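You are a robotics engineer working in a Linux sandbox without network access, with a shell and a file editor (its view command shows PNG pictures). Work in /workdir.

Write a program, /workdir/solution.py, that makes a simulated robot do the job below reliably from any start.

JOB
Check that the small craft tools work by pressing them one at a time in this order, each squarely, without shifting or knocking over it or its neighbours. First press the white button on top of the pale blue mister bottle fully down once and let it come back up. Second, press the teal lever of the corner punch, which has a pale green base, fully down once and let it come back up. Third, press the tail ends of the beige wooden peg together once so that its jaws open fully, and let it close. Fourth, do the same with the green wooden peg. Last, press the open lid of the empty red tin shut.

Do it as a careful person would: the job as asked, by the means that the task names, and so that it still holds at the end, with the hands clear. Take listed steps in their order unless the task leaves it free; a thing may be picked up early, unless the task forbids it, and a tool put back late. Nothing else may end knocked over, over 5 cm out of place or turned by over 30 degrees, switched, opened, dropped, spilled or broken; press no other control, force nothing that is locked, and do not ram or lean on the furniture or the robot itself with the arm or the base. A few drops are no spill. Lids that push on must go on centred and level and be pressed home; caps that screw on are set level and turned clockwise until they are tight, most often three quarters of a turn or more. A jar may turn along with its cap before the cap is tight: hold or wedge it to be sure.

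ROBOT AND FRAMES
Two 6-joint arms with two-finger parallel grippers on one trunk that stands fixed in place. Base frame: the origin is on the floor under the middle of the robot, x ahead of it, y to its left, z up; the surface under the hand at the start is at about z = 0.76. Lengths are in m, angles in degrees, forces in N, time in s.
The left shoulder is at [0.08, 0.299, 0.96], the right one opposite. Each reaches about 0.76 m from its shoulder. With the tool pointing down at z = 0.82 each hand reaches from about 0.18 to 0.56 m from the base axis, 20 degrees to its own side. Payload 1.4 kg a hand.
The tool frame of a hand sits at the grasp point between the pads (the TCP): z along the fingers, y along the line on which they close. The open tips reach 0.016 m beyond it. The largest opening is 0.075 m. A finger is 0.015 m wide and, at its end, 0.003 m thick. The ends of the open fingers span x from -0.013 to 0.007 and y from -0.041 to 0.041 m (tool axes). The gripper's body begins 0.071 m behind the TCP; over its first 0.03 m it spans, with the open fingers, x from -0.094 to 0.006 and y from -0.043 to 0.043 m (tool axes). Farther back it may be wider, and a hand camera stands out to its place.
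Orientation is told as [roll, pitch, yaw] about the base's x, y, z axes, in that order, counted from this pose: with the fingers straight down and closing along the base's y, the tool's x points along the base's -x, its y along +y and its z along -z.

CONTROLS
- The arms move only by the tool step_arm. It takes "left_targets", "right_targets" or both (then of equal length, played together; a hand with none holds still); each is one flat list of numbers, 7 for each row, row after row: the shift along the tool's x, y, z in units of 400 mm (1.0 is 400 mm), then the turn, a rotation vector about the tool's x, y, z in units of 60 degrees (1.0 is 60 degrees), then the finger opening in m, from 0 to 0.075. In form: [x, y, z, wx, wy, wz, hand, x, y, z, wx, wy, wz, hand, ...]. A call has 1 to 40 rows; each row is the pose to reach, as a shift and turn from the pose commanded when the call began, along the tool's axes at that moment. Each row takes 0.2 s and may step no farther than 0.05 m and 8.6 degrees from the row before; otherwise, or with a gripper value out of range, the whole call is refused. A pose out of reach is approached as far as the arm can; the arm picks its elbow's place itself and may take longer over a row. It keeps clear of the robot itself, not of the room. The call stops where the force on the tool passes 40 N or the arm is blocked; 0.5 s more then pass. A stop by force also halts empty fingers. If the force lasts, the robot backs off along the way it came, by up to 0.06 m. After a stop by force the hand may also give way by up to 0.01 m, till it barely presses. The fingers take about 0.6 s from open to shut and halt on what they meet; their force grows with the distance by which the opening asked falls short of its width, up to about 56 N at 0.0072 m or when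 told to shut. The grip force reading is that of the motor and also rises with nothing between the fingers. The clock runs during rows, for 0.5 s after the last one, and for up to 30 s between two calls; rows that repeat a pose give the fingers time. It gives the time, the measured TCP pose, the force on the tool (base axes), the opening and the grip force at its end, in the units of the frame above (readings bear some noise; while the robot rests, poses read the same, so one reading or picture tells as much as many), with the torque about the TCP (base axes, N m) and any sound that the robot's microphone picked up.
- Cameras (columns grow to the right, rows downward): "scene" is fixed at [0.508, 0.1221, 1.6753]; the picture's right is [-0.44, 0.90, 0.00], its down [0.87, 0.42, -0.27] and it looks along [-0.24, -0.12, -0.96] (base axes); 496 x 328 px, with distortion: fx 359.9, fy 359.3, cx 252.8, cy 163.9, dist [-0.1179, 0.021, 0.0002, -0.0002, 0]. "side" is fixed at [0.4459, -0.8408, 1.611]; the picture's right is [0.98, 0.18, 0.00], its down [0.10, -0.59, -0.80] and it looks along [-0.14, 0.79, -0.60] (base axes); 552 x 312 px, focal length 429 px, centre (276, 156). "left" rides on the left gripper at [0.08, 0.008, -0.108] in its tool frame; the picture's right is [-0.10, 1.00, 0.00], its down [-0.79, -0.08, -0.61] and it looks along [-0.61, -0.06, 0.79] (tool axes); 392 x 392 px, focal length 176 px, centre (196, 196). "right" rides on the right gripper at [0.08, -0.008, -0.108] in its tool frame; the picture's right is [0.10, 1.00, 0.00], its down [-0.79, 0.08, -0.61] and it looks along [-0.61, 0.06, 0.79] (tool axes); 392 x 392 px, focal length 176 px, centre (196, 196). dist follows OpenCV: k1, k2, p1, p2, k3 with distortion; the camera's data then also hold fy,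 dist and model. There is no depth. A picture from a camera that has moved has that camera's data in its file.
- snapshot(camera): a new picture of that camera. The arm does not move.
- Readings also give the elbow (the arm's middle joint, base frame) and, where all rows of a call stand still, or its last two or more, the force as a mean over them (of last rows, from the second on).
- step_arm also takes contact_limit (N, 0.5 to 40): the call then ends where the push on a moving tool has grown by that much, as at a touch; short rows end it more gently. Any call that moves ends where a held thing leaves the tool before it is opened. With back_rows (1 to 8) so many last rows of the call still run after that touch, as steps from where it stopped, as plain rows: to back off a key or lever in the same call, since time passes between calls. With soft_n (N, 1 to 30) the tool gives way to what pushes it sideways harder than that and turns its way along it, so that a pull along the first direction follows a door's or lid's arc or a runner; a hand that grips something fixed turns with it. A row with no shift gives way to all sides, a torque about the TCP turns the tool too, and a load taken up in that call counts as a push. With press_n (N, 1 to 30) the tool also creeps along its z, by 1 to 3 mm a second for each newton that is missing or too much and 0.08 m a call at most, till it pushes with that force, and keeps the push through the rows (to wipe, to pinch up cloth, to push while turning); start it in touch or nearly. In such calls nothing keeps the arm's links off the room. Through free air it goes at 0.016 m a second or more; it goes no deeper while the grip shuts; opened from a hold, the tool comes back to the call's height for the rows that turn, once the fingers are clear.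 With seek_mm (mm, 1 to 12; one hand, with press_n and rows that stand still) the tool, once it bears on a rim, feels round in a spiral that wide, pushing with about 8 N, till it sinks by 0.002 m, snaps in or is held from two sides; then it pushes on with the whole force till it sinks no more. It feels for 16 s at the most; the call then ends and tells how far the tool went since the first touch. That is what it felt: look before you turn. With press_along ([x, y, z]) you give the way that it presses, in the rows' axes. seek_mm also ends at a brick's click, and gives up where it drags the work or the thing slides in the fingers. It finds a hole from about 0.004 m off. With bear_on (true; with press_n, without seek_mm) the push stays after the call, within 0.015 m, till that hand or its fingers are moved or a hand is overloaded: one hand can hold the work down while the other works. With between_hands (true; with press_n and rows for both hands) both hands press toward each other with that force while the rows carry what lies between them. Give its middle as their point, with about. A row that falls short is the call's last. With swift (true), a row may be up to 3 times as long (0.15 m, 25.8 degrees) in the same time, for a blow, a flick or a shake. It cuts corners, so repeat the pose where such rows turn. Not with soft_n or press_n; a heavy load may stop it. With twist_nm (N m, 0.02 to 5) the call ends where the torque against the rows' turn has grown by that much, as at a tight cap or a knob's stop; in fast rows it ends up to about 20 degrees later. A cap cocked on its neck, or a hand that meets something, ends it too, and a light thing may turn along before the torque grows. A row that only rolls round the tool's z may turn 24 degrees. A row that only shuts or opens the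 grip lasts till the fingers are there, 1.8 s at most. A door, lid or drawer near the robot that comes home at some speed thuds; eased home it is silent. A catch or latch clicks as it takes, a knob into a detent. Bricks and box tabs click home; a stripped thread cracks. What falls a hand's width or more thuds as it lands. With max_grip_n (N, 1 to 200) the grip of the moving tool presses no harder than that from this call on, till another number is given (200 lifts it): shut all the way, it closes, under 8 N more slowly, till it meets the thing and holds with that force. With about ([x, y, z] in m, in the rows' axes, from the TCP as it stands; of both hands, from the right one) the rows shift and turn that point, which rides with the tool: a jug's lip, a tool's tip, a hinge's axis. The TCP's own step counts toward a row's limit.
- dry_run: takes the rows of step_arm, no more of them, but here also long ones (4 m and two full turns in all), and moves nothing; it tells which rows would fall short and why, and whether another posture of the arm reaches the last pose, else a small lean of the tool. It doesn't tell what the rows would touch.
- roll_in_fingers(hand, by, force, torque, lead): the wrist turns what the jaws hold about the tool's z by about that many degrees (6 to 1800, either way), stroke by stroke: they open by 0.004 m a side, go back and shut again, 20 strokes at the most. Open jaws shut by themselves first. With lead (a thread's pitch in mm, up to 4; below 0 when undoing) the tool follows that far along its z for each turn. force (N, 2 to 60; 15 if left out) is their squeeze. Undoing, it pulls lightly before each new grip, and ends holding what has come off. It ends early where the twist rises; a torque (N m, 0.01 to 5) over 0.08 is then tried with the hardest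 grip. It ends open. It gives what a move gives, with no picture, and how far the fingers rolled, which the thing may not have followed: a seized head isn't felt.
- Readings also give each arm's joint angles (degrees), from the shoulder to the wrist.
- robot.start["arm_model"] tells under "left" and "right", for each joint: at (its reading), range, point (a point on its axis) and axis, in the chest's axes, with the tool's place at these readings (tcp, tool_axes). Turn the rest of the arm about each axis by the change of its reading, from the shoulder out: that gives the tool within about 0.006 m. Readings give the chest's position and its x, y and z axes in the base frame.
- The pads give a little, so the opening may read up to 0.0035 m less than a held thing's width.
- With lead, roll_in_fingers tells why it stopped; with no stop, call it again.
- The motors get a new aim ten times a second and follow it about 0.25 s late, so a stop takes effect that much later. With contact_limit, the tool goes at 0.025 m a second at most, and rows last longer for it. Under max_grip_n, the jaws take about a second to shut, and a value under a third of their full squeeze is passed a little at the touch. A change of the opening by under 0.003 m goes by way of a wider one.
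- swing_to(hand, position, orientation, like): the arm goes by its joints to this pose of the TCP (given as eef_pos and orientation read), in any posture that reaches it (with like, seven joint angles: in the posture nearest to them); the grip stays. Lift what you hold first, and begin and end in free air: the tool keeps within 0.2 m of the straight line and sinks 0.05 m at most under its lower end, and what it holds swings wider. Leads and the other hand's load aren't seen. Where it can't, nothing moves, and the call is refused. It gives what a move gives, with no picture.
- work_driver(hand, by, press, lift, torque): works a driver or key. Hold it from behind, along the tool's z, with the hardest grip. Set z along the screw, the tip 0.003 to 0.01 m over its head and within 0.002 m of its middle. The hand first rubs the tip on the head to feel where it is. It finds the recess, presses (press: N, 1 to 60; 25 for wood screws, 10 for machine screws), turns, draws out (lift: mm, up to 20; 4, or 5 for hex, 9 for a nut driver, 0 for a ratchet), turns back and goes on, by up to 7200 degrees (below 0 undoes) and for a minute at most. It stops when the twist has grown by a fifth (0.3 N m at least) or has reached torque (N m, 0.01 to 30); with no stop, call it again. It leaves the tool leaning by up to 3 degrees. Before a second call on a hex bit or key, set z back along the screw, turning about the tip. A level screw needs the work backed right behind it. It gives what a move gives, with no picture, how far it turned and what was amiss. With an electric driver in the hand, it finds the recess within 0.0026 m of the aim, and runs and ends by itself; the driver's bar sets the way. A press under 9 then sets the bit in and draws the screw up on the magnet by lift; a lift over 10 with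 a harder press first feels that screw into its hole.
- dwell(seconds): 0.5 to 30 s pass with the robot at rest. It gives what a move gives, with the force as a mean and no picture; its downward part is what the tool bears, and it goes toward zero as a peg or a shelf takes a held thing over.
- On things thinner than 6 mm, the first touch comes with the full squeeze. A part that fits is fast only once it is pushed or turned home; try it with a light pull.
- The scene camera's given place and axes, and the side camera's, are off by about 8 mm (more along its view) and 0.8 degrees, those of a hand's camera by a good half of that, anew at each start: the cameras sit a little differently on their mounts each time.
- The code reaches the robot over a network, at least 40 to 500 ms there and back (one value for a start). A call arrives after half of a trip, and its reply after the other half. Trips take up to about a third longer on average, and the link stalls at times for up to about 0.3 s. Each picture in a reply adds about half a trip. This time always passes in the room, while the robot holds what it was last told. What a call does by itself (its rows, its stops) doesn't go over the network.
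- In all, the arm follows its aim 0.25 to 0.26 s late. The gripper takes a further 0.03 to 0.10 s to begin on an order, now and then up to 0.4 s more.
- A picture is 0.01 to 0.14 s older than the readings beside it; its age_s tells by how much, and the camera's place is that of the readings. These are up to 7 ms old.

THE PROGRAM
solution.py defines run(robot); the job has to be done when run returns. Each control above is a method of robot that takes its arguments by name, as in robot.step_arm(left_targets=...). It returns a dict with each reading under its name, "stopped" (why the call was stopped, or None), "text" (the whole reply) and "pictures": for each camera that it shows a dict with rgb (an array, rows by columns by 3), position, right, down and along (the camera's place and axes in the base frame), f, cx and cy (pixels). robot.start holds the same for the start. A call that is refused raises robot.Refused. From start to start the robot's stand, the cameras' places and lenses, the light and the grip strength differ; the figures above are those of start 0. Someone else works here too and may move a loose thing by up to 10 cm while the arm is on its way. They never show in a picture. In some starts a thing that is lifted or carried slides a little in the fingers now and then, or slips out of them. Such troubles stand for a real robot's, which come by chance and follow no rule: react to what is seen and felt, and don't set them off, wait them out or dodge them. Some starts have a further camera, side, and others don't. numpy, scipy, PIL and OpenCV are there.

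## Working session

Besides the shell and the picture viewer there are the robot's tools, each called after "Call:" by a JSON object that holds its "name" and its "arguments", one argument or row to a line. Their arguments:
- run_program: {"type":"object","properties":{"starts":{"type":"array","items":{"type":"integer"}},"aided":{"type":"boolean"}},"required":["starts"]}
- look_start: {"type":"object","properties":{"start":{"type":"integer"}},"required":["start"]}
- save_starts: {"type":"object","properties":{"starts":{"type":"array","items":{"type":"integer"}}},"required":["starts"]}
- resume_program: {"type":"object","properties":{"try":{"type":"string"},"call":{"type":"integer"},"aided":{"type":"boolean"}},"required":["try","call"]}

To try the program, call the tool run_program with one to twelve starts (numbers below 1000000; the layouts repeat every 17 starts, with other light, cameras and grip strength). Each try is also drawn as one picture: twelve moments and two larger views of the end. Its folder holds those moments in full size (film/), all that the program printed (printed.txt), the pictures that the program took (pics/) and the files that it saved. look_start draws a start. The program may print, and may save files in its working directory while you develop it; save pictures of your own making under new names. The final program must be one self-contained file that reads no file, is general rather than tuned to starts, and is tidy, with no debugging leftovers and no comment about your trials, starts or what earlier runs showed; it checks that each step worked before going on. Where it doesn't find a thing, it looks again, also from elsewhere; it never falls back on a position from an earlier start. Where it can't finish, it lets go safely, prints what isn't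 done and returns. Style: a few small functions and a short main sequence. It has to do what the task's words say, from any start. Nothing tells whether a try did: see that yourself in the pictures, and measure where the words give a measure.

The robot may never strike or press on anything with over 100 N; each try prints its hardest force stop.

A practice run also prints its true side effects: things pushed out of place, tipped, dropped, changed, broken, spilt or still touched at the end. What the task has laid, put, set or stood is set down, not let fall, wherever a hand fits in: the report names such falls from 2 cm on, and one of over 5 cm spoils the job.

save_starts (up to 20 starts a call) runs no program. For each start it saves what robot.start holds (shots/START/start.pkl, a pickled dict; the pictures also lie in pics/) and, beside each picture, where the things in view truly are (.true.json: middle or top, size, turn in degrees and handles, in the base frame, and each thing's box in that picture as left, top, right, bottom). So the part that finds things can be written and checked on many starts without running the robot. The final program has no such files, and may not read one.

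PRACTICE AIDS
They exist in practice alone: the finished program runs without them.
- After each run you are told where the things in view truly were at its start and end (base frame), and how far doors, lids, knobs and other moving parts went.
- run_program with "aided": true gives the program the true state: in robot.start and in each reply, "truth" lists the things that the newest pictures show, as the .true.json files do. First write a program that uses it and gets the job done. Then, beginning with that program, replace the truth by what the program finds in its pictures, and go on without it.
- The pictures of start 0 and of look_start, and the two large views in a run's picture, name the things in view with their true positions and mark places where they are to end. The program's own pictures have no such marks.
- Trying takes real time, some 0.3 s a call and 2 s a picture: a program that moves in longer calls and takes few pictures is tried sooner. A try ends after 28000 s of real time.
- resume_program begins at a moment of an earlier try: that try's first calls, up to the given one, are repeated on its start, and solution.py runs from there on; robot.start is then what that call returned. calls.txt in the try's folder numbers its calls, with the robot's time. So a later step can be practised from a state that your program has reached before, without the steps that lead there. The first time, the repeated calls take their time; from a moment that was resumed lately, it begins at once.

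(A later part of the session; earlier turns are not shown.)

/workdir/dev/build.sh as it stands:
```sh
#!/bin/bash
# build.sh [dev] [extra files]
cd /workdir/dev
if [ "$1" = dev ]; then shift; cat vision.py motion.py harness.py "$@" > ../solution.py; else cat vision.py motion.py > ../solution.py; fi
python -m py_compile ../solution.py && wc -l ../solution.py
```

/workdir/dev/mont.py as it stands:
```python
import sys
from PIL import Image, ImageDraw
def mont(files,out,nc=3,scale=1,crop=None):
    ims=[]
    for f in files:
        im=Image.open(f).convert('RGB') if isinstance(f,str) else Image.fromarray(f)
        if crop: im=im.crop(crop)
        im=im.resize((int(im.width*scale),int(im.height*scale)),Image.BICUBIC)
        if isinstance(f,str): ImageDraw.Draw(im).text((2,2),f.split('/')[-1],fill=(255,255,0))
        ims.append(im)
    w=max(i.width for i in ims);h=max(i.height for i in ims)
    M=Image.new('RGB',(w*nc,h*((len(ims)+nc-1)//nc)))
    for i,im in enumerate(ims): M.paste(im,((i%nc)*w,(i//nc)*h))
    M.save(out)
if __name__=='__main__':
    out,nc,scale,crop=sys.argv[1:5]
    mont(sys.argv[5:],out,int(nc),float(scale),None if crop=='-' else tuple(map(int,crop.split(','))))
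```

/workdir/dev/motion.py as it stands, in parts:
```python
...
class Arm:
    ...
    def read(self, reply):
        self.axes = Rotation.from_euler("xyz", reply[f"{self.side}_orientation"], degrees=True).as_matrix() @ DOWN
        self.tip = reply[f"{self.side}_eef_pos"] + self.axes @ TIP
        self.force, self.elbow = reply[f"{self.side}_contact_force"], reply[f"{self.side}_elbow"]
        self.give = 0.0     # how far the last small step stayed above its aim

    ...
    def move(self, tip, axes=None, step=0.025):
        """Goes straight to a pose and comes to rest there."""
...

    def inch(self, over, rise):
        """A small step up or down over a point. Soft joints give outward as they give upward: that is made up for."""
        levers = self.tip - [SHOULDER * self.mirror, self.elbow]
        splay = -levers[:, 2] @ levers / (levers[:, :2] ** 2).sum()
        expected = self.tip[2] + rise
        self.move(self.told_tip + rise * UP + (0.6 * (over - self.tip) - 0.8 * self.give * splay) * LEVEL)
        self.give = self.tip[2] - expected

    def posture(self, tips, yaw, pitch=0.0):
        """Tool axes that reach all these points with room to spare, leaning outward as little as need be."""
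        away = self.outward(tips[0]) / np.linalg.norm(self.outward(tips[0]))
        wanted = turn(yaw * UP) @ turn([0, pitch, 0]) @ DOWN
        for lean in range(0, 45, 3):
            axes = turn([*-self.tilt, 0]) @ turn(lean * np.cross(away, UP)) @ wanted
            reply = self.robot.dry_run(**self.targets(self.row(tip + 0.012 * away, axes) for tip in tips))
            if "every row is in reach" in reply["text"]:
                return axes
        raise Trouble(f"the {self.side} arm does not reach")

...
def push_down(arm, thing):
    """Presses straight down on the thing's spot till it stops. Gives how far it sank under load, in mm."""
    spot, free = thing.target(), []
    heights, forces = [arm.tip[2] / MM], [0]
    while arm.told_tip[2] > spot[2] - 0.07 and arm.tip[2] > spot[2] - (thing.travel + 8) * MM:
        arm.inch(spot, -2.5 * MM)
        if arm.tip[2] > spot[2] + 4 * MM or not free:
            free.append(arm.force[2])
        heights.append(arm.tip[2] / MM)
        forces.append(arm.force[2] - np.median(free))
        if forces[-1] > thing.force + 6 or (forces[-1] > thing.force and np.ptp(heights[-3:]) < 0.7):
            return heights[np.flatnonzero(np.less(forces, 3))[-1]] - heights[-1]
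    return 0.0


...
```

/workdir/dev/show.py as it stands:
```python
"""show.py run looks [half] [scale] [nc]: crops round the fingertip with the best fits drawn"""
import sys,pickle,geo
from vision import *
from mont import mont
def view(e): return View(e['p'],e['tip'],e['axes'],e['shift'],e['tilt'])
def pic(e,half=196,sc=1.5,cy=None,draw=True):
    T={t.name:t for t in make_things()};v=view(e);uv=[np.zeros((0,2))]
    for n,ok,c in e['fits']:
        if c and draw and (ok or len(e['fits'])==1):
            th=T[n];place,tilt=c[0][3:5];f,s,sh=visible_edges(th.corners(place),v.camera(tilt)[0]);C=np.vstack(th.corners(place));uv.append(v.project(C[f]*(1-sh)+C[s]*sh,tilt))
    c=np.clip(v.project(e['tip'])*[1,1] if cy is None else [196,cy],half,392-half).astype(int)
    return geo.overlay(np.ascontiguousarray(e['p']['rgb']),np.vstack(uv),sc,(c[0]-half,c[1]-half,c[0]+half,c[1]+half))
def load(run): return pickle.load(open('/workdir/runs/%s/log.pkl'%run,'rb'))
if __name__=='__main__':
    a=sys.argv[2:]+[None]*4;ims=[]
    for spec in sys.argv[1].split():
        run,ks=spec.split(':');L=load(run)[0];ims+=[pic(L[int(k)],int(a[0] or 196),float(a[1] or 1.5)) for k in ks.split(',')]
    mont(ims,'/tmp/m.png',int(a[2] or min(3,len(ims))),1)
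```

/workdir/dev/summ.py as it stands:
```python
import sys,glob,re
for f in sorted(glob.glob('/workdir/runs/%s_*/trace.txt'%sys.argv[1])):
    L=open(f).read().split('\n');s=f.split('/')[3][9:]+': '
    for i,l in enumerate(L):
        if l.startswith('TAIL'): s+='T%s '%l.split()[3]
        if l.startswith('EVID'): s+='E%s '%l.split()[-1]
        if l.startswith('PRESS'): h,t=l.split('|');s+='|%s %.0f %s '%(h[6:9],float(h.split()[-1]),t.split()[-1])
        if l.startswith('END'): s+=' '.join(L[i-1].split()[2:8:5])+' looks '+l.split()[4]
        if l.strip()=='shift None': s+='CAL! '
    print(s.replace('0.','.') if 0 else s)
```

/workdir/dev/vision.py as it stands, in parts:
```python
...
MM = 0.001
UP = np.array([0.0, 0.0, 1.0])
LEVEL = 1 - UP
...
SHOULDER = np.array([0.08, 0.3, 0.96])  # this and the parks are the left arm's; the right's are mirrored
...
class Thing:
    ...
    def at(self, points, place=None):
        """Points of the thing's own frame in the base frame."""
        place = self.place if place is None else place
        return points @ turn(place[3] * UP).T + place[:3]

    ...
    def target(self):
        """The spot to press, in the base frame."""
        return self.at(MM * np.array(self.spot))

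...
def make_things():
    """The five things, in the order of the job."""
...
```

Call:
{"name": "run_program", "arguments": {
  "starts": [5001]
}}

```text
start 5001: the program ran to its end; ended at 332 s after 239 calls; force stops 0; side effects: none; picture: runs/023_start5001/film.png
truly, at the start (base frame, m): mister button middle [0.4, -0.15, 0.893], slid to -0.0 (shut 0.0, open 0.006); corner punch lever middle [0.404, 0.0, 0.799], turned to -0.0 degrees (shut 0.0, open 11.0); beige clip jaw middle [0.32, 0.125, 0.768], turned to -0.0 degrees (shut 0.0, open 12.0); green clip jaw middle [0.43, 0.125, 0.768], turned to -0.0 degrees (shut 0.0, open 12.0); clip tin lid middle [0.471, 0.25, 0.829], turned to 100.0 degrees (shut 0.0, open 115.0); clip tin middle [0.42, 0.25, 0.773], turned -90.0 degrees; beige wooden clip middle [0.32, 0.12, 0.762], turned -90.0 degrees; green wooden clip middle [0.43, 0.12, 0.762], turned -90.0 degrees; water mister middle [0.4, -0.15, 0.82], turned -90.0 degrees; corner punch middle [0.396, 0.0, 0.781], turned -90.0 degrees; cream card base middle [0.575, -0.505, 0.76], turned -88.0 degrees; long copper strip middle [0.624, 0.238, 0.765], turned 100.0 degrees; white background panel middle [0.615, -0.35, 0.76], turned -92.0 degrees; black card panel middle [0.587, 0.047, 0.765], turned -94.0 degrees; copper spacer panel middle [0.587, 0.045, 0.766], turned -93.0 degrees
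truly, at the end (base frame, m): mister button middle [0.4, -0.15, 0.893], slid to -0.0 (shut 0.0, open 0.006); corner punch lever middle [0.404, 0.0, 0.799], turned to -0.0 degrees (shut 0.0, open 11.0); beige clip jaw middle [0.319, 0.123, 0.768], turned to -0.0 degrees (shut 0.0, open 12.0); green clip jaw middle [0.431, 0.121, 0.768], turned to -0.0 degrees (shut 0.0, open 12.0); clip tin lid middle [0.419, 0.25, 0.788], turned to -0.0 degrees (shut 0.0, open 115.0); clip tin middle [0.419, 0.25, 0.773], turned -90.0 degrees; water mister middle [0.4, -0.15, 0.82], turned -90.0 degrees; cream card base middle [0.575, -0.505, 0.76], turned -88.0 degrees; beige wooden clip middle [0.319, 0.119, 0.762], turned -90.0 degrees; green wooden clip middle [0.431, 0.117, 0.762], turned -90.0 degrees
truly, parts that move: mister button slides from 0 (shut) to 6 (open) mm: -0 at the start, -0 to 6 on the way, -0 at the end; corner punch lever turns from 0 (shut) to 11 (open) degrees: -0 at the start, -0 to 11 on the way, -0 at the end; beige clip jaw turns from 0 (shut) to 12 (open) degrees: -0 at the start, -0 to 11.5 on the way, -0 at the end; green clip jaw turns from 0 (shut) to 12 (open) degrees: -0 at the start, -0 to 11.5 on the way, -0 at the end; clip tin lid turns from 0 (shut) to 115 (open) degrees: 100 at the start, 0 to 100 on the way, -0 at the end
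```

```bash
cd /workdir/dev; python summ.py 023; cat > t11.py <<'EOF'
from show import *
import glob
for f in sorted(glob.glob('../runs/%s_*'%sys.argv[1])):
    run=f.split('/')[2];L,S=load(run)
    for k,e in enumerate(L):
        if e['by'].startswith('try_tool') and len(L[k-1]['fits'])==1 and k+1<len(L):
            n=L[k-1]['fits'][0][0];T={t.name:t for t in make_things()}[n];p=L[k-1]['tip']-.012*UP
            st=[s for s in S if s[0]==k]+[s for s in S if s[0]==k+1]
            print(run,n)
            if len(sys.argv)>2:
                for s in st: print('   told',((s[2]-p)/MM).round(1),'tip',((s[3]-p)/MM).round(1),'F',np.round(s[4],0))
            else:
                print('   ',' '.join(str(((s[3]-p)/MM).round(1)) for s in st[-4:]))
EOF
python t11.py 023 v
```

```text
5001: |mis 9 -6.8/17 E0.26 E-0.01 E-0.42 |pun 8 -10.0/16 E0.29 E-0.48 T-0.13 |bei 7 -7.0/12 E0.18 E-0.18 T-0.24 |gre 7 -6.7/12 E0.16 E-0.22 |tin 1 -1.5/12 0.62=0.93*0.67 a-2 looks 32
023_start5001 mister
   told [-1.  -0.9  8. ] tip [ 0.  -0.2  9.9] F [1. 1. 0.]
   told [-1.1 -0.3  5.5] tip [0.1 0.1 8. ] F [1. 1. 1.]
   told [-1.4 -0.   3. ] tip [-0.3  0.3  5.4] F [1. 0. 2.]
   told [-1.1  0.3  0.5] tip [0.5 0.5 4.3] F [1. 0. 1.]
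   told [-1.9  0.2 -2. ] tip [-0.   0.6  2.5] F [3. 1. 4.]
   told [-2.   0.2 -4.5] tip [-0.1  0.9  2.2] F [5. 3. 6.]
   told [-2.7 -0.3 -7. ] tip [-0.3  0.8  2.2] F [2. 1. 5.]
   told [-3.4 -0.7 -9.5] tip [-0.2  0.7  0.8] F [4. 1. 7.]
   told [ -3.6  -0.8 -12. ] tip [-0.1  0.4  0.9] F [2. 2. 6.]
   told [ -4.5  -1.1 -14.5] tip [-0.2  0.4 -0.4] F [4. 1. 8.]
   told [ -4.8  -1.  -17. ] tip [-0.2  0.4 -0.8] F [2. 2. 7.]
   told [ -5.3  -1.2 -19.5] tip [-0.2  0.5 -1.8] F [4. 1. 9.]
   told [ -5.7  -1.3 -22. ] tip [-0.3  0.7 -2.8] F [ 4.  2. 10.]
   told [ -6.1  -1.5 -24.5] tip [-0.6  1.4 -4.1] F [ 4.  1. 10.]
   told [ -6.1  -2.  -27. ] tip [-0.6  1.3 -4.6] F [ 4.  1. 12.]
   told [ -6.5  -2.7 -29.5] tip [-0.3  0.9 -4.6] F [ 4.  2. 12.]
   told [ -7.2  -3.3 -32. ] tip [-0.2  0.7 -4.7] F [ 2.  1. 14.]
   told [ -8.   -3.6 -34.5] tip [-0.5  1.2 -4.9] F [ 2.  1. 14.]
   told [ -8.5  -4.3 -37. ] tip [-0.4  1.  -4.9] F [ 4.  1. 15.]
   told [ -9.2  -4.9 -39.5] tip [-0.3  1.  -5.1] F [ 2.  2. 17.]
   told [ 0.1  0.8 -1.3] tip [-1.3  1.2  2.3] F [-5. -1. -1.]
   told [0.1 0.8 7.7] tip [-0.6  1.2  9.1] F [-3. -2. -2.]
   told [ 0.1  0.8 31.7] tip [-1.3  1.1 30.5] F [-2. -2. -1.]
023_start5001 mister
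   told [-1.6 -0.4 42.7] tip [ 0.1  0.  41.6] F [4. 1. 0.]
   told [-149.9 -306.    42.7] tip [-152.4 -305.2   43. ] F [-3.  2. -2.]
   told [-45.1 154.1  42.7] tip [-46.1 157.   43.3] F [-4.  5. -2.]
023_start5001 punch
   told [-1.1  1.6  4.1] tip [-0.2  0.1  9.9] F [ 0. -1.  2.]
   told [-1.4  1.7  1.6] tip [ 0.1 -0.1  7.9] F [0. 0. 2.]
   told [-2.   2.  -0.9] tip [-0.7  0.7  3.6] F [ 0. -1.  2.]
   told [-1.3  1.  -3.4] tip [-0.6  0.4  2.4] F [-2.  0.  1.]
   told [-1.7  1.2 -5.9] tip [ 0.6 -0.2 -0.1] F [-1. -0.  2.]
   told [-2.4  1.3 -8.4] tip [-0.5  0.6 -2.5] F [ 0. -1.  2.]
   told [ -2.4   1.1 -10.9] tip [-0.7  0.3 -2.6] F [ 0. -1.  3.]
   told [ -3.1   1.8 -13.4] tip [-0.6  0.1 -3.5] F [ 3. -2.  4.]
   told [ -3.7   2.3 -15.9] tip [-0.7  0.  -5. ] F [ 3. -3.  4.]
   told [ -3.9   2.7 -18.4] tip [-0.6 -0.1 -6.8] F [ 3. -4.  6.]
   told [ -4.1   3.  -20.9] tip [-0.6  0.1 -7.3] F [ 4. -3.  6.]
   told [ -4.7   3.7 -23.4] tip [-0.5  0.2 -8.1] F [ 2. -1.  6.]
   told [ -5.3   4.2 -25.9] tip [-0.7  0.2 -8.7] F [ 3. -3.  7.]
   told [ -5.9   4.8 -28.4] tip [ -0.7   0.  -10.3] F [ 3. -2.  7.]
   told [ -6.1   5.1 -30.9] tip [ -0.8  -0.1 -10.8] F [ 3. -3.  8.]
   told [ -6.6   5.9 -33.4] tip [ -0.5   0.1 -11.7] F [ 5. -4.  8.]
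   told [ -7.2   6.4 -35.9] tip [ -0.6   0.2 -11.9] F [ 4. -3. 10.]
   told [ -7.9   7.2 -38.4] tip [ -0.7  -0.  -12.1] F [ 4. -2. 11.]
   told [ -8.6   8.1 -40.9] tip [ -0.8  -0.1 -12.4] F [ 4. -3. 11.]
   told [ -9.3   9.  -43.4] tip [ -0.8  -0.1 -12.6] F [ 2. -0. 12.]
   told [ -9.9   9.9 -45.9] tip [ -0.8  -0.1 -12.7] F [ 2. -2. 13.]
   told [-10.6  10.9 -48.4] tip [ -0.9  -0.3 -12.9] F [ 1. -1. 13.]
   told [-11.1  12.  -50.9] tip [ -0.7  -0.2 -13. ] F [ 3. -2. 14.]
   told [-11.9  13.  -53.4] tip [ -0.7  -0.2 -13.2] F [ 1. -0. 15.]
   told [-12.6  14.  -55.9] tip [ -0.9  -0.4 -13.3] F [ 2. -1. 16.]
   told [-0.5  0.1 -6.3] tip [-1.5 -0.9 -2.4] F [-4.  4.  0.]
   told [-0.5  0.1  2.7] tip [-1.  -0.4  1.9] F [-0.  2. -1.]
   told [-0.5  0.1 26.7] tip [-3.7  2.2 17.7] F [ 0. -0. -2.]
023_start5001 beige peg
   told [-1.7 -0.6  9.6] tip [ 0.1 -0.3 11.9] F [-1.  1.  1.]
   told [-3.7  1.4  7.1] tip [-1.6  0.9  9.5] F [-0.  1.  1.]
   told [-3.3  1.4  4.6] tip [-1.7  1.2  7.9] F [-0.  0.  1.]
   told [-3.4  1.8  2.1] tip [-1.5  1.3  5.5] F [-0.  0.  2.]
   told [-3.1  1.6 -0.4] tip [-1.6  1.7  2.6] F [-1.  0.  1.]
   told [-2.4  0.9 -2.9] tip [-1.2  1.1  0.6] F [-1.  2.  2.]
   told [-2.5  1.  -5.4] tip [-1.1  1.1  0.5] F [-1.  1.  4.]
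   told [-3.8  2.2 -7.9] tip [-1.2  1.  -0.5] F [ 0. -1.  5.]
   told [ -4.5   3.  -10.4] tip [-1.4  0.5 -2. ] F [ 0. -0.  5.]
   told [ -4.8   3.8 -12.9] tip [-1.2  0.7 -3.2] F [1. 0. 6.]
   told [ -5.4   4.7 -15.4] tip [-1.1  0.8 -3.8] F [ 0. -1.  6.]
   told [ -6.4   5.8 -17.9] tip [-1.3  0.8 -5.9] F [ 1. -1.  8.]
   told [ -6.5   6.1 -20.4] tip [-1.5  0.6 -6. ] F [ 1. -0.  8.]
   told [ -7.6   7.7 -22.9] tip [-1.6  0.5 -6.3] F [ 2. -2. 10.]
   told [ -8.5   9.2 -25.4] tip [-1.7  0.5 -6.5] F [ 3. -2. 12.]
   told [-0.9  0.9 -2.5] tip [-2.2 -0.   0.5] F [-3.  2.  1.]
   told [-0.9  0.9  6.5] tip [-4.2  2.4  3.1] F [ 0.  0. -1.]
   told [-0.9  0.9 30.5] tip [-4.8  3.2 24. ] F [-0. -0. -2.]
023_start5001 green peg
   told [-1.8 -0.8  9.5] tip [ 0.3 -0.  11.7] F [ 1. -1.  0.]
   told [-2.6  0.   7. ] tip [-0.9  1.5  8.8] F [ 1. -1. -0.]
   told [-1.5 -0.8  4.5] tip [-0.4  1.   8.5] F [-2.  2.  2.]
   told [-1.9 -0.5  2. ] tip [1.2 0.  7.8] F [2. 0. 2.]
   told [-3.1  0.2 -0.5] tip [-1.   0.9  4. ] F [ 2. -1.  1.]
   told [-1.5 -0.6 -3. ] tip [-1.4  0.9  2.7] F [-2.  1.  2.]
   told [-0.8 -0.6 -5.5] tip [-1.2  1.   2.3] F [-5.  2.  3.]
   told [-0.8 -0.3 -8. ] tip [-1.1  0.8  2.2] F [-3.  2.  4.]
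   told [ -0.9   0.1 -10.5] tip [-1.   1.1  1.9] F [-4.  2.  5.]
   told [ -1.    0.3 -13. ] tip [-0.7  0.9  1.4] F [-2. -0.  5.]
   told [ -1.2   0.6 -15.5] tip [-0.4  1.1  0.3] F [-2.  1.  6.]
   told [ -1.3   0.5 -18. ] tip [-0.3  0.6 -1. ] F [-2.  1.  7.]
   told [ -1.3   0.7 -20.5] tip [ 0.1  0.5 -2.3] F [-2.  1.  6.]
   told [ -1.6   1.  -23. ] tip [ 0.5  0.2 -3.4] F [-1.  0.  7.]
   told [ -2.2   1.5 -25.5] tip [ 0.6 -0.1 -3.8] F [ 2. -0.  8.]
   told [ -3.2   2.4 -28. ] tip [ 0.6 -0.1 -4.2] F [ 5. -2.  9.]
   told [ -4.2   3.3 -30.5] tip [ 0.5 -0.5 -4.4] F [ 4. -2. 11.]
   told [ -5.3   4.5 -33. ] tip [ 0.4 -0.5 -4.6] F [ 3. -2. 12.]
   told [ 0.7  0.3 -0.9] tip [ 0.6 -1.4  3.4] F [-5.  3.  2.]
   told [0.7 0.3 8.1] tip [-1.2 -0.4  6.4] F [-2.  1.  0.]
   told [ 0.7  0.3 32.1] tip [-3.9  1.1 23.9] F [ 0.  0. -2.]
```

```bash
cd /workdir/dev; grep -n "def let_go" -A8 motion.py; tail -3 ../solution.py
```

```text
225:def let_go(arm, thing):
226-    """Takes the load off the thing's spot slowly, then goes straight up."""
227-    clear = thing.target() + 0.03 * UP
228-    for height in (-3, 6):
229-        arm.move(thing.target() + height * MM * UP, step=0.002)
230-    arm.move(clear, arm.posture([clear], arm.yaw), step=0.005)
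231-
232-
233-def try_tool(arms, thing, things):
    try: _run(robot)
    finally:
        _pk.dump((_LOG,_STEPS),open('log.pkl','wb'));_say('END cpu %.0f looks %d moves %d'%(_time.process_time()-t,len(_LOG),len(_STEPS)))
```

Call:
{"name": "run_program", "arguments": {
  "starts": [4403,4404,4405,5002]
}}

```text
start 4403: the program ran to its end; ended at 294 s after 233 calls; force stops 0; side effects: none; picture: runs/024_start4403/film.png
truly, at the start (base frame, m): mister button middle [0.4, -0.15, 0.893], slid to -0.0 (shut 0.0, open 0.006); corner punch lever middle [0.404, 0.0, 0.799], turned to -0.0 degrees (shut 0.0, open 11.0); beige clip jaw middle [0.32, 0.125, 0.768], turned to -0.0 degrees (shut 0.0, open 12.0); green clip jaw middle [0.43, 0.125, 0.768], turned to -0.0 degrees (shut 0.0, open 12.0); clip tin lid middle [0.471, 0.25, 0.829], turned to 100.0 degrees (shut 0.0, open 115.0); water mister middle [0.4, -0.15, 0.82], turned -90.0 degrees; corner punch middle [0.396, 0.0, 0.781], turned -90.0 degrees; clip tin middle [0.42, 0.25, 0.773], turned -90.0 degrees; beige wooden clip middle [0.32, 0.12, 0.762], turned -90.0 degrees; copper spacer panel middle [0.587, 0.045, 0.766], turned -93.0 degrees; copper art deco frame middle [0.596, -0.054, 0.765], turned -95.0 degrees; black card panel middle [0.587, 0.047, 0.765], turned -94.0 degrees; long copper strip middle [0.624, 0.238, 0.765], turned 100.0 degrees; short copper strip middle [0.63, 0.263, 0.766], turned 68.0 degrees
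truly, at the end (base frame, m): mister button middle [0.4, -0.15, 0.893], slid to -0.0 (shut 0.0, open 0.006); corner punch lever middle [0.404, -0.001, 0.799], turned to -0.0 degrees (shut 0.0, open 11.0); beige clip jaw middle [0.32, 0.121, 0.768], turned to -0.0 degrees (shut 0.0, open 12.0); green clip jaw middle [0.431, 0.121, 0.768], turned to -0.0 degrees (shut 0.0, open 12.0); clip tin lid middle [0.418, 0.25, 0.788], turned to -0.0 degrees (shut 0.0, open 115.0); clip tin middle [0.419, 0.25, 0.773], turned -90.0 degrees; water mister middle [0.4, -0.15, 0.82], turned -90.0 degrees; beige wooden clip middle [0.32, 0.117, 0.762], turned -90.0 degrees; cream card base middle [0.575, -0.505, 0.76], turned -88.0 degrees; green wooden clip middle [0.431, 0.117, 0.762], turned -90.0 degrees; white background panel middle [0.615, -0.35, 0.76], turned -92.0 degrees
truly, parts that move: mister button slides from 0 (shut) to 6 (open) mm: -0 at the start, -0 to 6 on the way, -0 at the end; corner punch lever turns from 0 (shut) to 11 (open) degrees: -0 at the start, -0 to 11 on the way, -0 at the end; beige clip jaw turns from 0 (shut) to 12 (open) degrees: -0 at the start, -0 to 11.5 on the way, -0 at the end; green clip jaw turns from 0 (shut) to 12 (open) degrees: -0 at the start, -0 to 11.5 on the way, -0 at the end; clip tin lid turns from 0 (shut) to 115 (open) degrees: 100 at the start, -0 to 100 on the way, -0 at the end

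start 4404: the program ran to its end; ended at 303 s after 222 calls; force stops 0; side effects: none; picture: runs/024_start4404/film.png
truly, at the start (base frame, m): mister button middle [0.4, -0.25, 0.893], slid to -0.0 (shut 0.0, open 0.006); corner punch lever middle [0.404, -0.1, 0.799], turned to -0.0 degrees (shut 0.0, open 11.0); beige clip jaw middle [0.32, 0.025, 0.768], turned to -0.0 degrees (shut 0.0, open 12.0); green clip jaw middle [0.43, 0.025, 0.768], turned to -0.0 degrees (shut 0.0, open 12.0); clip tin lid middle [0.471, 0.15, 0.829], turned to 100.0 degrees (shut 0.0, open 115.0); corner punch middle [0.396, -0.1, 0.781], turned -90.0 degrees; water mister middle [0.4, -0.25, 0.82], turned -90.0 degrees; clip tin middle [0.42, 0.15, 0.773], turned -90.0 degrees; beige wooden clip middle [0.32, 0.02, 0.762], turned -90.0 degrees; green wooden clip middle [0.43, 0.02, 0.762], turned -90.0 degrees; copper spacer panel middle [0.587, -0.055, 0.766], turned -93.0 degrees; black card panel middle [0.587, -0.053, 0.765], turned -94.0 degrees; copper art deco frame middle [0.596, -0.154, 0.765], turned -95.0 degrees; long copper strip middle [0.624, 0.138, 0.765], turned 100.0 degrees; glass craft mat middle [0.691, -0.053, 0.762], turned -90.0 degrees
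truly, at the end (base frame, m): mister button middle [0.4, -0.25, 0.893], slid to -0.0 (shut 0.0, open 0.006); corner punch lever middle [0.404, -0.1, 0.799], turned to -0.0 degrees (shut 0.0, open 11.0); beige clip jaw middle [0.319, 0.023, 0.768], turned to -0.0 degrees (shut 0.0, open 12.0); green clip jaw middle [0.429, 0.023, 0.768], turned to -0.0 degrees (shut 0.0, open 12.0); clip tin lid middle [0.418, 0.15, 0.788], turned to -0.0 degrees (shut 0.0, open 115.0); water mister middle [0.4, -0.25, 0.82], turned -90.0 degrees; clip tin middle [0.419, 0.15, 0.773], turned -90.0 degrees; ruler middle [0.515, 0.67, 0.761], turned -89.0 degrees; cream card base middle [0.575, -0.605, 0.76], turned -88.0 degrees; white background panel middle [0.615, -0.45, 0.76], turned -92.0 degrees; corner punch middle [0.396, -0.1, 0.781], turned -90.0 degrees
truly, parts that move: mister button slides from 0 (shut) to 6 (open) mm: -0 at the start, -0 to 6 on the way, -0 at the end; corner punch lever turns from 0 (shut) to 11 (open) degrees: -0 at the start, -0 to 11 on the way, -0 at the end; beige clip jaw turns from 0 (shut) to 12 (open) degrees: -0 at the start, -0 to 11.5 on the way, -0 at the end; green clip jaw turns from 0 (shut) to 12 (open) degrees: -0 at the start, -0 to 11.5 on the way, -0 at the end; clip tin lid turns from 0 (shut) to 115 (open) degrees: 100 at the start, -0 to 100 on the way, -0 at the end

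start 4405: the program ran to its end; ended at 270 s after 217 calls; force stops 0; side effects: none; picture: runs/024_start4405/film.png
truly, at the start (base frame, m): mister button middle [0.4, -0.2, 0.893], slid to -0.0 (shut 0.0, open 0.006); corner punch lever middle [0.404, -0.05, 0.799], turned to -0.0 degrees (shut 0.0, open 11.0); beige clip jaw middle [0.32, 0.075, 0.768], turned to -0.0 degrees (shut 0.0, open 12.0); green clip jaw middle [0.43, 0.075, 0.768], turned to -0.0 degrees (shut 0.0, open 12.0); clip tin lid middle [0.471, 0.2, 0.829], turned to 100.0 degrees (shut 0.0, open 115.0); clip tin middle [0.42, 0.2, 0.773], turned -90.0 degrees; beige wooden clip middle [0.32, 0.07, 0.762], turned -90.0 degrees; water mister middle [0.4, -0.2, 0.82], turned -90.0 degrees; corner punch middle [0.396, -0.05, 0.781], turned -90.0 degrees; green wooden clip middle [0.43, 0.07, 0.762], turned -90.0 degrees; long copper strip middle [0.624, 0.188, 0.765], turned 100.0 degrees; black card panel middle [0.587, -0.003, 0.765], turned -94.0 degrees; copper spacer panel middle [0.587, -0.005, 0.766], turned -93.0 degrees; copper art deco frame middle [0.596, -0.104, 0.765], turned -95.0 degrees; clear glue cap middle [0.727, 0.111, 0.781], turned -90.0 degrees
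truly, at the end (base frame, m): mister button middle [0.399, -0.2, 0.893], slid to -0.0 (shut 0.0, open 0.006); corner punch lever middle [0.404, -0.05, 0.799], turned to -0.0 degrees (shut 0.0, open 11.0); beige clip jaw middle [0.318, 0.073, 0.768], turned to -0.0 degrees (shut 0.0, open 12.0); green clip jaw middle [0.429, 0.072, 0.768], turned to -0.0 degrees (shut 0.0, open 12.0); clip tin lid middle [0.419, 0.2, 0.788], turned to -0.0 degrees (shut 0.0, open 115.0); water mister middle [0.399, -0.2, 0.82], turned -90.0 degrees; clip tin middle [0.419, 0.2, 0.773], turned -89.0 degrees; cream card base middle [0.575, -0.555, 0.76], turned -88.0 degrees; white background panel middle [0.615, -0.4, 0.76], turned -92.0 degrees; beige wooden clip middle [0.318, 0.068, 0.762], turned -90.0 degrees; ruler middle [0.515, 0.72, 0.761], turned -89.0 degrees
truly, parts that move: mister button slides from 0 (shut) to 6 (open) mm: -0 at the start, -0 to 6 on the way, -0 at the end; corner punch lever turns from 0 (shut) to 11 (open) degrees: -0 at the start, -0 to 11 on the way, -0 at the end; beige clip jaw turns from 0 (shut) to 12 (open) degrees: -0 at the start, -0 to 11.5 on the way, -0 at the end; green clip jaw turns from 0 (shut) to 12 (open) degrees: -0 at the start, -0 to 11.5 on the way, -0 at the end; clip tin lid turns from 0 (shut) to 115 (open) degrees: 100 at the start, -0 to 100 on the way, -0 at the end

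start 5002: the program ran to its end; ended at 292 s after 236 calls; force stops 0; side effects: none; picture: runs/024_start5002/film.png
truly, at the start (base frame, m): mister button middle [0.4, -0.25, 0.893], slid to -0.0 (shut 0.0, open 0.006); corner punch lever middle [0.404, -0.1, 0.799], turned to -0.0 degrees (shut 0.0, open 11.0); beige clip jaw middle [0.32, 0.025, 0.768], turned to -0.0 degrees (shut 0.0, open 12.0); green clip jaw middle [0.43, 0.025, 0.768], turned to -0.0 degrees (shut 0.0, open 12.0); clip tin lid middle [0.471, 0.15, 0.829], turned to 100.0 degrees (shut 0.0, open 115.0); water mister middle [0.4, -0.25, 0.82], turned -90.0 degrees; clip tin middle [0.42, 0.15, 0.773], turned -90.0 degrees; beige wooden clip middle [0.32, 0.02, 0.762], turned -90.0 degrees; green wooden clip middle [0.43, 0.02, 0.762], turned -90.0 degrees; corner punch middle [0.396, -0.1, 0.781], turned -90.0 degrees; cream card base middle [0.575, -0.605, 0.76], turned -88.0 degrees; white background panel middle [0.615, -0.45, 0.76], turned -92.0 degrees; black card panel middle [0.587, -0.053, 0.765], turned -94.0 degrees; copper spacer panel middle [0.587, -0.055, 0.766], turned -93.0 degrees
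truly, at the end (base frame, m): mister button middle [0.4, -0.25, 0.893], slid to -0.0 (shut 0.0, open 0.006); corner punch lever middle [0.404, -0.1, 0.799], turned to -0.0 degrees (shut 0.0, open 11.0); beige clip jaw middle [0.316, 0.024, 0.768], turned to -0.0 degrees (shut 0.0, open 12.0); green clip jaw middle [0.429, 0.021, 0.768], turned to -0.0 degrees (shut 0.0, open 12.0); clip tin lid middle [0.419, 0.15, 0.788], turned to -0.0 degrees (shut 0.0, open 115.0); water mister middle [0.4, -0.25, 0.82], turned -90.0 degrees; ruler middle [0.515, 0.67, 0.761], turned -89.0 degrees; clip tin middle [0.419, 0.15, 0.773], turned -90.0 degrees; cream card base middle [0.575, -0.605, 0.76], turned -88.0 degrees; white background panel middle [0.615, -0.45, 0.76], turned -92.0 degrees; corner punch middle [0.396, -0.1, 0.781], turned -90.0 degrees
truly, parts that move: mister button slides from 0 (shut) to 6 (open) mm: -0 at the start, -0 to 6 on the way, -0 at the end; corner punch lever turns from 0 (shut) to 11 (open) degrees: -0 at the start, -0 to 11 on the way, -0 at the end; beige clip jaw turns from 0 (shut) to 12 (open) degrees: -0 at the start, -0 to 11.5 on the way, -0 at the end; green clip jaw turns from 0 (shut) to 12 (open) degrees: -0 at the start, -0 to 11.5 on the way, -0 at the end; clip tin lid turns from 0 (shut) to 115 (open) degrees: 100 at the start, -0 to 100 on the way, -0 at the end
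```

```bash
cd /workdir/dev; python summ.py 024; python t11.py 024 v | awk '/start5002 beige|start4403 beige|start4403 green/{p=1;print;next} /^024/{p=0} p'
```

```text
4403: |mis 8 -8.1/17 E0.27 E0.00 E-0.43 |pun 10 -9.5/16 E0.39 E-0.47 T-0.16 |bei 6 -7.0/15 E0.25 E-0.19 T-0.24 |gre 7 -7.5/14 E0.31 E-0.17 |tin 1 -1.2/13 0.58=0.89*0.65 a-2 looks 32
4404: |mis 8 -7.5/15 E0.25 E-0.47 |pun 10 -11.9/17 E0.55 E-0.48 T-0.15 |bei 7 -4.6/14 E0.29 E-0.25 T0.20 |gre 5 -5.6/13 E0.38 E-0.19 |tin 1 -0.3/12 0.49=0.72*0.68 a-2 looks 28
4405: |mis 6 -5.5/15 E0.14 E-0.21 |pun 9 -8.0/16 E0.26 E-0.40 T-0.21 |bei 7 -6.8/12 E0.22 E-0.13 T-0.21 |gre 7 -7.3/13 E0.34 E-0.23 |tin 1 -1.8/12 0.67=0.94*0.71 a-1 looks 30
5002: |mis 7 -7.5/16 E0.42 E-0.54 |pun 9 -10.3/15 E0.38 E-0.38 T-0.22 |bei 3 -6.8/13 E0.27 E-0.11 T0.20 |gre 6 -7.1/13 E0.34 E-0.06 |tin 1 1.9/12 0.53=0.88*0.60 a-0 looks 28
024_start4403 beige peg
   told [-3.1 -0.5  4.4] tip [ 0.2 -1.  10. ] F [-0.  0.  2.]
   told [-4.1 -0.1  1.9] tip [-1.9  0.   7.8] F [-0.  1.  2.]
   told [-3.7 -0.4 -0.6] tip [-1.4  0.1  4. ] F [-1.  1.  2.]
   told [-2.6 -1.6 -3.1] tip [-2.2 -0.4  1.1] F [-2.  2.  2.]
   told [-1.6 -2.1 -5.6] tip [-2.1 -0.7  0.6] F [-2.  4.  4.]
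   told [-2.1 -1.1 -8.1] tip [-1.9 -0.9 -0.1] F [-2.  2.  5.]
   told [ -2.6  -0.  -10.6] tip [-1.3 -0.5 -1.2] F [-0.  1.  6.]
   told [ -3.2   0.6 -13.1] tip [-1.5 -0.8 -2.2] F [-0. -0.  7.]
   told [ -3.8   1.4 -15.6] tip [-1.3 -1.3 -3.6] F [-0.  0.  7.]
   told [ -4.2   2.4 -18.1] tip [-0.8 -1.3 -4.9] F [-1. -1.  8.]
   told [ -4.9   3.3 -20.6] tip [-0.6 -1.3 -5.4] F [ 1. -2.  9.]
   told [ -6.3   4.8 -23.1] tip [-1.3 -1.7 -5.6] F [ 2. -2. 11.]
   told [ -7.5   6.6 -25.6] tip [-1.5 -1.9 -5.6] F [ 2. -1. 12.]
   told [ -8.6   8.7 -28.1] tip [-1.5 -2.1 -6.2] F [ 4. -2. 13.]
   told [ -9.4  10.6 -30.6] tip [-1.6 -2.2 -6.2] F [ 1. -1. 15.]
   told [-0.9 -0.8 -2.2] tip [-0.8 -1.9  1.4] F [-3.  2.  1.]
   told [-0.9 -0.8  6.8] tip [-2.6 -0.4  4.8] F [-2.  2. -0.]
   told [-0.9 -0.8 30.8] tip [-4.5  1.1 25.3] F [ 1. -0. -3.]
024_start4403 green peg
   told [-1.5 -1.4  7.4] tip [-0.4  0.  10.5] F [-3.  2.  1.]
   told [-1.9 -0.8  4.9] tip [ 0.6 -0.2  9.3] F [-2.  1.  2.]
   told [-3.   0.   2.4] tip [ 1.6 -0.5  7.8] F [-0.  0.  2.]
   told [-4.6  0.9 -0.1] tip [-1.4  0.8  2.9] F [0. 0. 1.]
   told [-2.8 -0.1 -2.6] tip [-2.   1.3  0.5] F [-4.  2.  1.]
   told [-1.8 -0.5 -5.1] tip [-2.3  0.5 -0.4] F [-4.  3.  2.]
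   told [-1.4 -0.1 -7.6] tip [-2.1  0.7 -0.5] F [-5.  3.  2.]
   told [ -1.6   0.5 -10.1] tip [-1.9  0.7 -0.8] F [-1.  1.  4.]
   told [ -1.7   1.1 -12.6] tip [-1.5  0.9 -1.1] F [-2.  1.  4.]
   told [ -2.1   1.6 -15.1] tip [-1.   1.2 -1. ] F [-0.  1.  5.]
   told [ -2.9   2.  -17.6] tip [-1.   0.5 -3.7] F [ 1. -0.  5.]
   told [ -2.4   1.9 -20.1] tip [-1.   0.3 -3.9] F [-2.  2.  6.]
   told [ -3.2   2.7 -22.6] tip [-1.2 -0.2 -5. ] F [-2.  1.  7.]
   told [ -3.3   3.6 -25.1] tip [-0.3  0.4 -6.5] F [-0.  0.  7.]
   told [ -3.8   3.9 -27.6] tip [-0.3 -0.1 -7. ] F [ 2. -1. 10.]
   told [ -4.8   4.9 -30.1] tip [-0.3 -0.3 -7.1] F [ 3. -3. 10.]
   told [ -6.    6.2 -32.6] tip [-0.3 -0.4 -7.3] F [ 3. -2. 11.]
   told [ -7.2   7.4 -35.1] tip [-0.4 -0.7 -7.5] F [ 3. -1. 12.]
   told [ -8.3   8.9 -37.6] tip [-0.1 -0.7 -7.7] F [ 2. -2. 12.]
   told [ -9.6  10.3 -40.1] tip [-0.1 -1.  -7.9] F [ 3. -2. 14.]
   told [-0.3  0.5 -3.4] tip [-0.2 -0.9  0.3] F [-4.  2.  0.]
   told [-0.3  0.5  5.6] tip [-2.2  0.4  3. ] F [-3.  2.  0.]
   told [-0.3  0.5 29.6] tip [-4.   1.5 22.2] F [ 1.  1. -3.]
024_start5002 beige peg
   told [ 0.7 -5.   6. ] tip [ 0.5 -1.   9.8] F [-2.  2.  1.]
   told [ 0.9 -5.2  3.5] tip [ 1.4 -2.1  6.6] F [-2.  4.  1.]
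   told [ 0.9 -5.2  1. ] tip [ 1.7 -2.2  4.7] F [-2.  3.  1.]
   told [ 0.3 -4.6 -1.5] tip [ 3.8 -4.6  3.2] F [0. 0. 1.]
   told [-1.7 -2.3 -4. ] tip [ 2.1 -3.3  0.4] F [ 2. -2.  3.]
   told [-2.2 -1.4 -6.5] tip [ 1.9 -3.7 -0.6] F [ 4. -3.  4.]
   told [-3.3  0.6 -9. ] tip [ 2.4 -3.2 -2.8] F [ 4. -3.  4.]
   told [ -4.2   1.7 -11.5] tip [ 1.6 -3.6 -3.8] F [ 3. -3.  3.]
   told [ -5.2   3.7 -14. ] tip [ 1.4 -3.1 -5.4] F [ 3. -3.  4.]
   told [ -5.7   5.  -16.5] tip [ 1.5 -2.8 -6.5] F [ 4. -4.  5.]
   told [ -6.6   6.4 -19. ] tip [ 1.1 -2.9 -6.7] F [ 3. -3.  4.]
   told [ -7.5   8.4 -21.5] tip [ 0.9 -2.9 -6.9] F [ 2. -3.  7.]
   told [ -8.3  10.3 -24. ] tip [ 0.7 -2.6 -7.2] F [ 2. -4.  7.]
   told [ -9.   11.9 -26.5] tip [ 0.4 -2.6 -7.4] F [ 4. -3.  8.]
   told [ -9.6  13.7 -29. ] tip [ 0.2 -2.6 -7.6] F [ 3. -3. 10.]
   told [ -9.9  15.5 -31.5] tip [ 0.  -2.5 -7.9] F [ 3. -3. 11.]
   told [-10.2  17.1 -34. ] tip [-0.2 -2.4 -8.1] F [ 2. -3. 11.]
   told [-10.4  18.8 -36.5] tip [-0.4 -2.4 -8.1] F [ 2. -3. 13.]
   told [ 1.1 -1.6 -4.3] tip [-0.7 -2.7  0.5] F [-3.  4.  2.]
   told [ 1.1 -1.6  4.7] tip [-1.3 -0.6  2.6] F [-1.  2. -0.]
   told [ 1.1 -1.6 28.7] tip [-3.1  1.8 21.7] F [ 0.  0. -2.]
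```

```bash
cd /workdir/dev; ls ../runs/024_start5002; cat > t12.py <<'EOF'
from show import *
import glob
R={}
for f in sorted(glob.glob('../runs/02[1-9]_*')+glob.glob('../runs/01[5-7]_*')):
    run=f.split('/')[2];L,S=load(run)
    for k,e in enumerate(L):
        if e['by'].startswith('try_tool') and len(L[k-1]['fits'])==1 and k+1<len(L):
            n=L[k-1]['fits'][0][0];st=[s for s in S if s[0]==k]
            if len(st)<5: continue
            tip=np.array([s[3] for s in st])/MM;F=np.array([s[4][2] for s in st]);F-=np.median(F[:3])
            T={t.name:t for t in make_things()}[n];T.place=L[k-1]['fits'][0][2][0][3]
            if len(T.place)!=5: continue
            c=[T.at(MM*np.multiply(T.spot,[s,1,1])) /MM for s in (1,-1)];spot=min(c,key=lambda p:np.linalg.norm(p-tip[0]))
            j=np.flatnonzero(tip[:,2]<spot[2]+1)[0]
            R.setdefault(n,[]).append(np.r_[(tip[j]-spot)[:2],(tip[-1]-tip[j])[:2]])
            if run[:3] in('023','024') and 'peg' in n: print(run,n,R[n][-1].round(1))
for n,a in R.items():
    a=np.array(a);print(n,len(a),'landing mean',a[:,:2].mean(0).round(1),'sd',a[:,:2].std(0).round(1),'max',np.abs(a[:,:2]).max(0).round(1),'drag mean',a[:,2:].mean(0).round(1),'sd',a[:,2:].std(0).round(1),'max',np.abs(a[:,2:]).max(0).round(1))
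EOF
python t12.py
```

```text
calls.txt
film
film.png
log.pkl
pics
printed.txt
solution.py
trace.txt
023_start5001 beige peg [-0.3  0.2 -0.4 -0.7]
023_start5001 green peg [-2.1  0.6  1.8 -1.4]
024_start4403 beige peg [-1.2  0.4  0.5 -1.9]
024_start4403 green peg [-1.7  0.8  1.8 -2.3]
024_start4404 beige peg [-0.3 -0.6 -0.6 -0.5]
024_start4404 green peg [-0.  -0.3 -0.7 -0.6]
024_start4405 beige peg [-0.2 -0.4 -1.  -0.3]
024_start4405 green peg [-0.9  0.3  0.1 -1.1]
024_start5002 beige peg [ 0.9 -2.1 -2.3  1.3]
024_start5002 green peg [ 0.5 -0.8 -0.7 -1. ]
mister 24 landing mean [ 0.3 -0.1] sd [0.4 0.3] max [1.2 0.6] drag mean [-0.6  0.2] sd [0.3 0.3] max [1.  0.9]
punch 24 landing mean [ 0.2 -0.1] sd [0.6 0.5] max [2.1 1.6] drag mean [-0.3 -0. ] sd [0.4 0.4] max [1.2 1. ]
beige peg 25 landing mean [-0.4 -0.2] sd [0.6 0.6] max [1.6 2.1] drag mean [-0.7 -0.7] sd [0.8 0.7] max [2.7 1.9]
green peg 24 landing mean [-0.6 -0.2] sd [0.8 0.5] max [2.1 1. ] drag mean [-0.2 -0.8] sd [1.1 0.8] max [2.3 2.4]
```

```bash
cd /workdir/dev; cp motion.py motion_v5.py; cp vision.py vision_v5.py; python - <<'EOF'
m=open('motion.py').read()
old=m[m.index('    def inch('):m.index('    def posture(')]
new='''    def inch_down(self, over, step=2.5 * MM):
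        """A small step down over a point. Soft joints give outward as they give upward: that is made up for."""
        levers = self.tip - [SHOULDER * self.mirror, self.elbow]
        splay = -levers[:, 2] @ levers / (levers[:, :2] ** 2).sum()
        expected = self.tip[2] - step
        self.move(self.told_tip - step * UP + (0.6 * (over - self.tip) - 0.8 * self.give * splay) * LEVEL)
        self.give = self.tip[2] - expected

'''
m=m.replace(old,new)
m=m.replace('''    spot, free = thing.target(), []
    heights, forces = [arm.tip[2] / MM], [0]
''','''    aim = spot = thing.target()
    heights, forces, free = [arm.tip[2] / MM], [0], []
''')
m=m.replace('''        arm.inch(spot, -2.5 * MM)
''','''        arm.inch_down(aim)
        if aim is spot and arm.tip[2] < spot[2] + MM:
            aim = arm.tip   # the fingers stay where they have landed, so as not to drag the thing
''')
open('motion.py','w').write(m)
EOF
grep -n "inch" motion.py; ./build.sh dev
```

```text
66:    def inch_down(self, over, step=2.5 * MM):
215:        arm.inch_down(aim)
708 ../solution.py
```

Call:
{"name": "run_program", "arguments": {
  "starts": [5002]
}}

```text
start 5002: the program ran to its end; ended at 275 s after 231 calls; force stops 0; side effects: none; picture: runs/025_start5002/film.png
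truly, at the start (base frame, m): mister button middle [0.4, -0.25, 0.893], slid to -0.0 (shut 0.0, open 0.006); corner punch lever middle [0.404, -0.1, 0.799], turned to -0.0 degrees (shut 0.0, open 11.0); beige clip jaw middle [0.32, 0.025, 0.768], turned to -0.0 degrees (shut 0.0, open 12.0); green clip jaw middle [0.43, 0.025, 0.768], turned to -0.0 degrees (shut 0.0, open 12.0); clip tin lid middle [0.471, 0.15, 0.829], turned to 100.0 degrees (shut 0.0, open 115.0); water mister middle [0.4, -0.25, 0.82], turned -90.0 degrees; clip tin middle [0.42, 0.15, 0.773], turned -90.0 degrees; beige wooden clip middle [0.32, 0.02, 0.762], turned -90.0 degrees; green wooden clip middle [0.43, 0.02, 0.762], turned -90.0 degrees; corner punch middle [0.396, -0.1, 0.781], turned -90.0 degrees; cream card base middle [0.575, -0.605, 0.76], turned -88.0 degrees; white background panel middle [0.615, -0.45, 0.76], turned -92.0 degrees; black card panel middle [0.587, -0.053, 0.765], turned -94.0 degrees; copper spacer panel middle [0.587, -0.055, 0.766], turned -93.0 degrees
truly, at the end (base frame, m): mister button middle [0.4, -0.25, 0.893], slid to -0.0 (shut 0.0, open 0.006); corner punch lever middle [0.404, -0.1, 0.799], turned to -0.0 degrees (shut 0.0, open 11.0); beige clip jaw middle [0.319, 0.023, 0.768], turned to -0.0 degrees (shut 0.0, open 12.0); green clip jaw middle [0.429, 0.02, 0.768], turned to -0.0 degrees (shut 0.0, open 12.0); clip tin lid middle [0.419, 0.15, 0.788], turned to -0.0 degrees (shut 0.0, open 115.0); water mister middle [0.4, -0.25, 0.82], turned -90.0 degrees; ruler middle [0.515, 0.67, 0.761], turned -89.0 degrees; clip tin middle [0.419, 0.15, 0.773], turned -90.0 degrees; cream card base middle [0.575, -0.605, 0.76], turned -88.0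 degrees; white background panel middle [0.615, -0.45, 0.76], turned -92.0 degrees; corner punch middle [0.396, -0.1, 0.781], turned -90.0 degrees
truly, parts that move: mister button slides from 0 (shut) to 6 (open) mm: -0 at the start, -0 to 6 on the way, -0 at the end; corner punch lever turns from 0 (shut) to 11 (open) degrees: -0 at the start, -0 to 11 on the way, -0 at the end; beige clip jaw turns from 0 (shut) to 12 (open) degrees: -0 at the start, -0 to 11.5 on the way, -0 at the end; green clip jaw turns from 0 (shut) to 12 (open) degrees: -0 at the start, -0 to 11.5 on the way, -0 at the end; clip tin lid turns from 0 (shut) to 115 (open) degrees: 100 at the start, -0 to 100 on the way, -0 at the end
```

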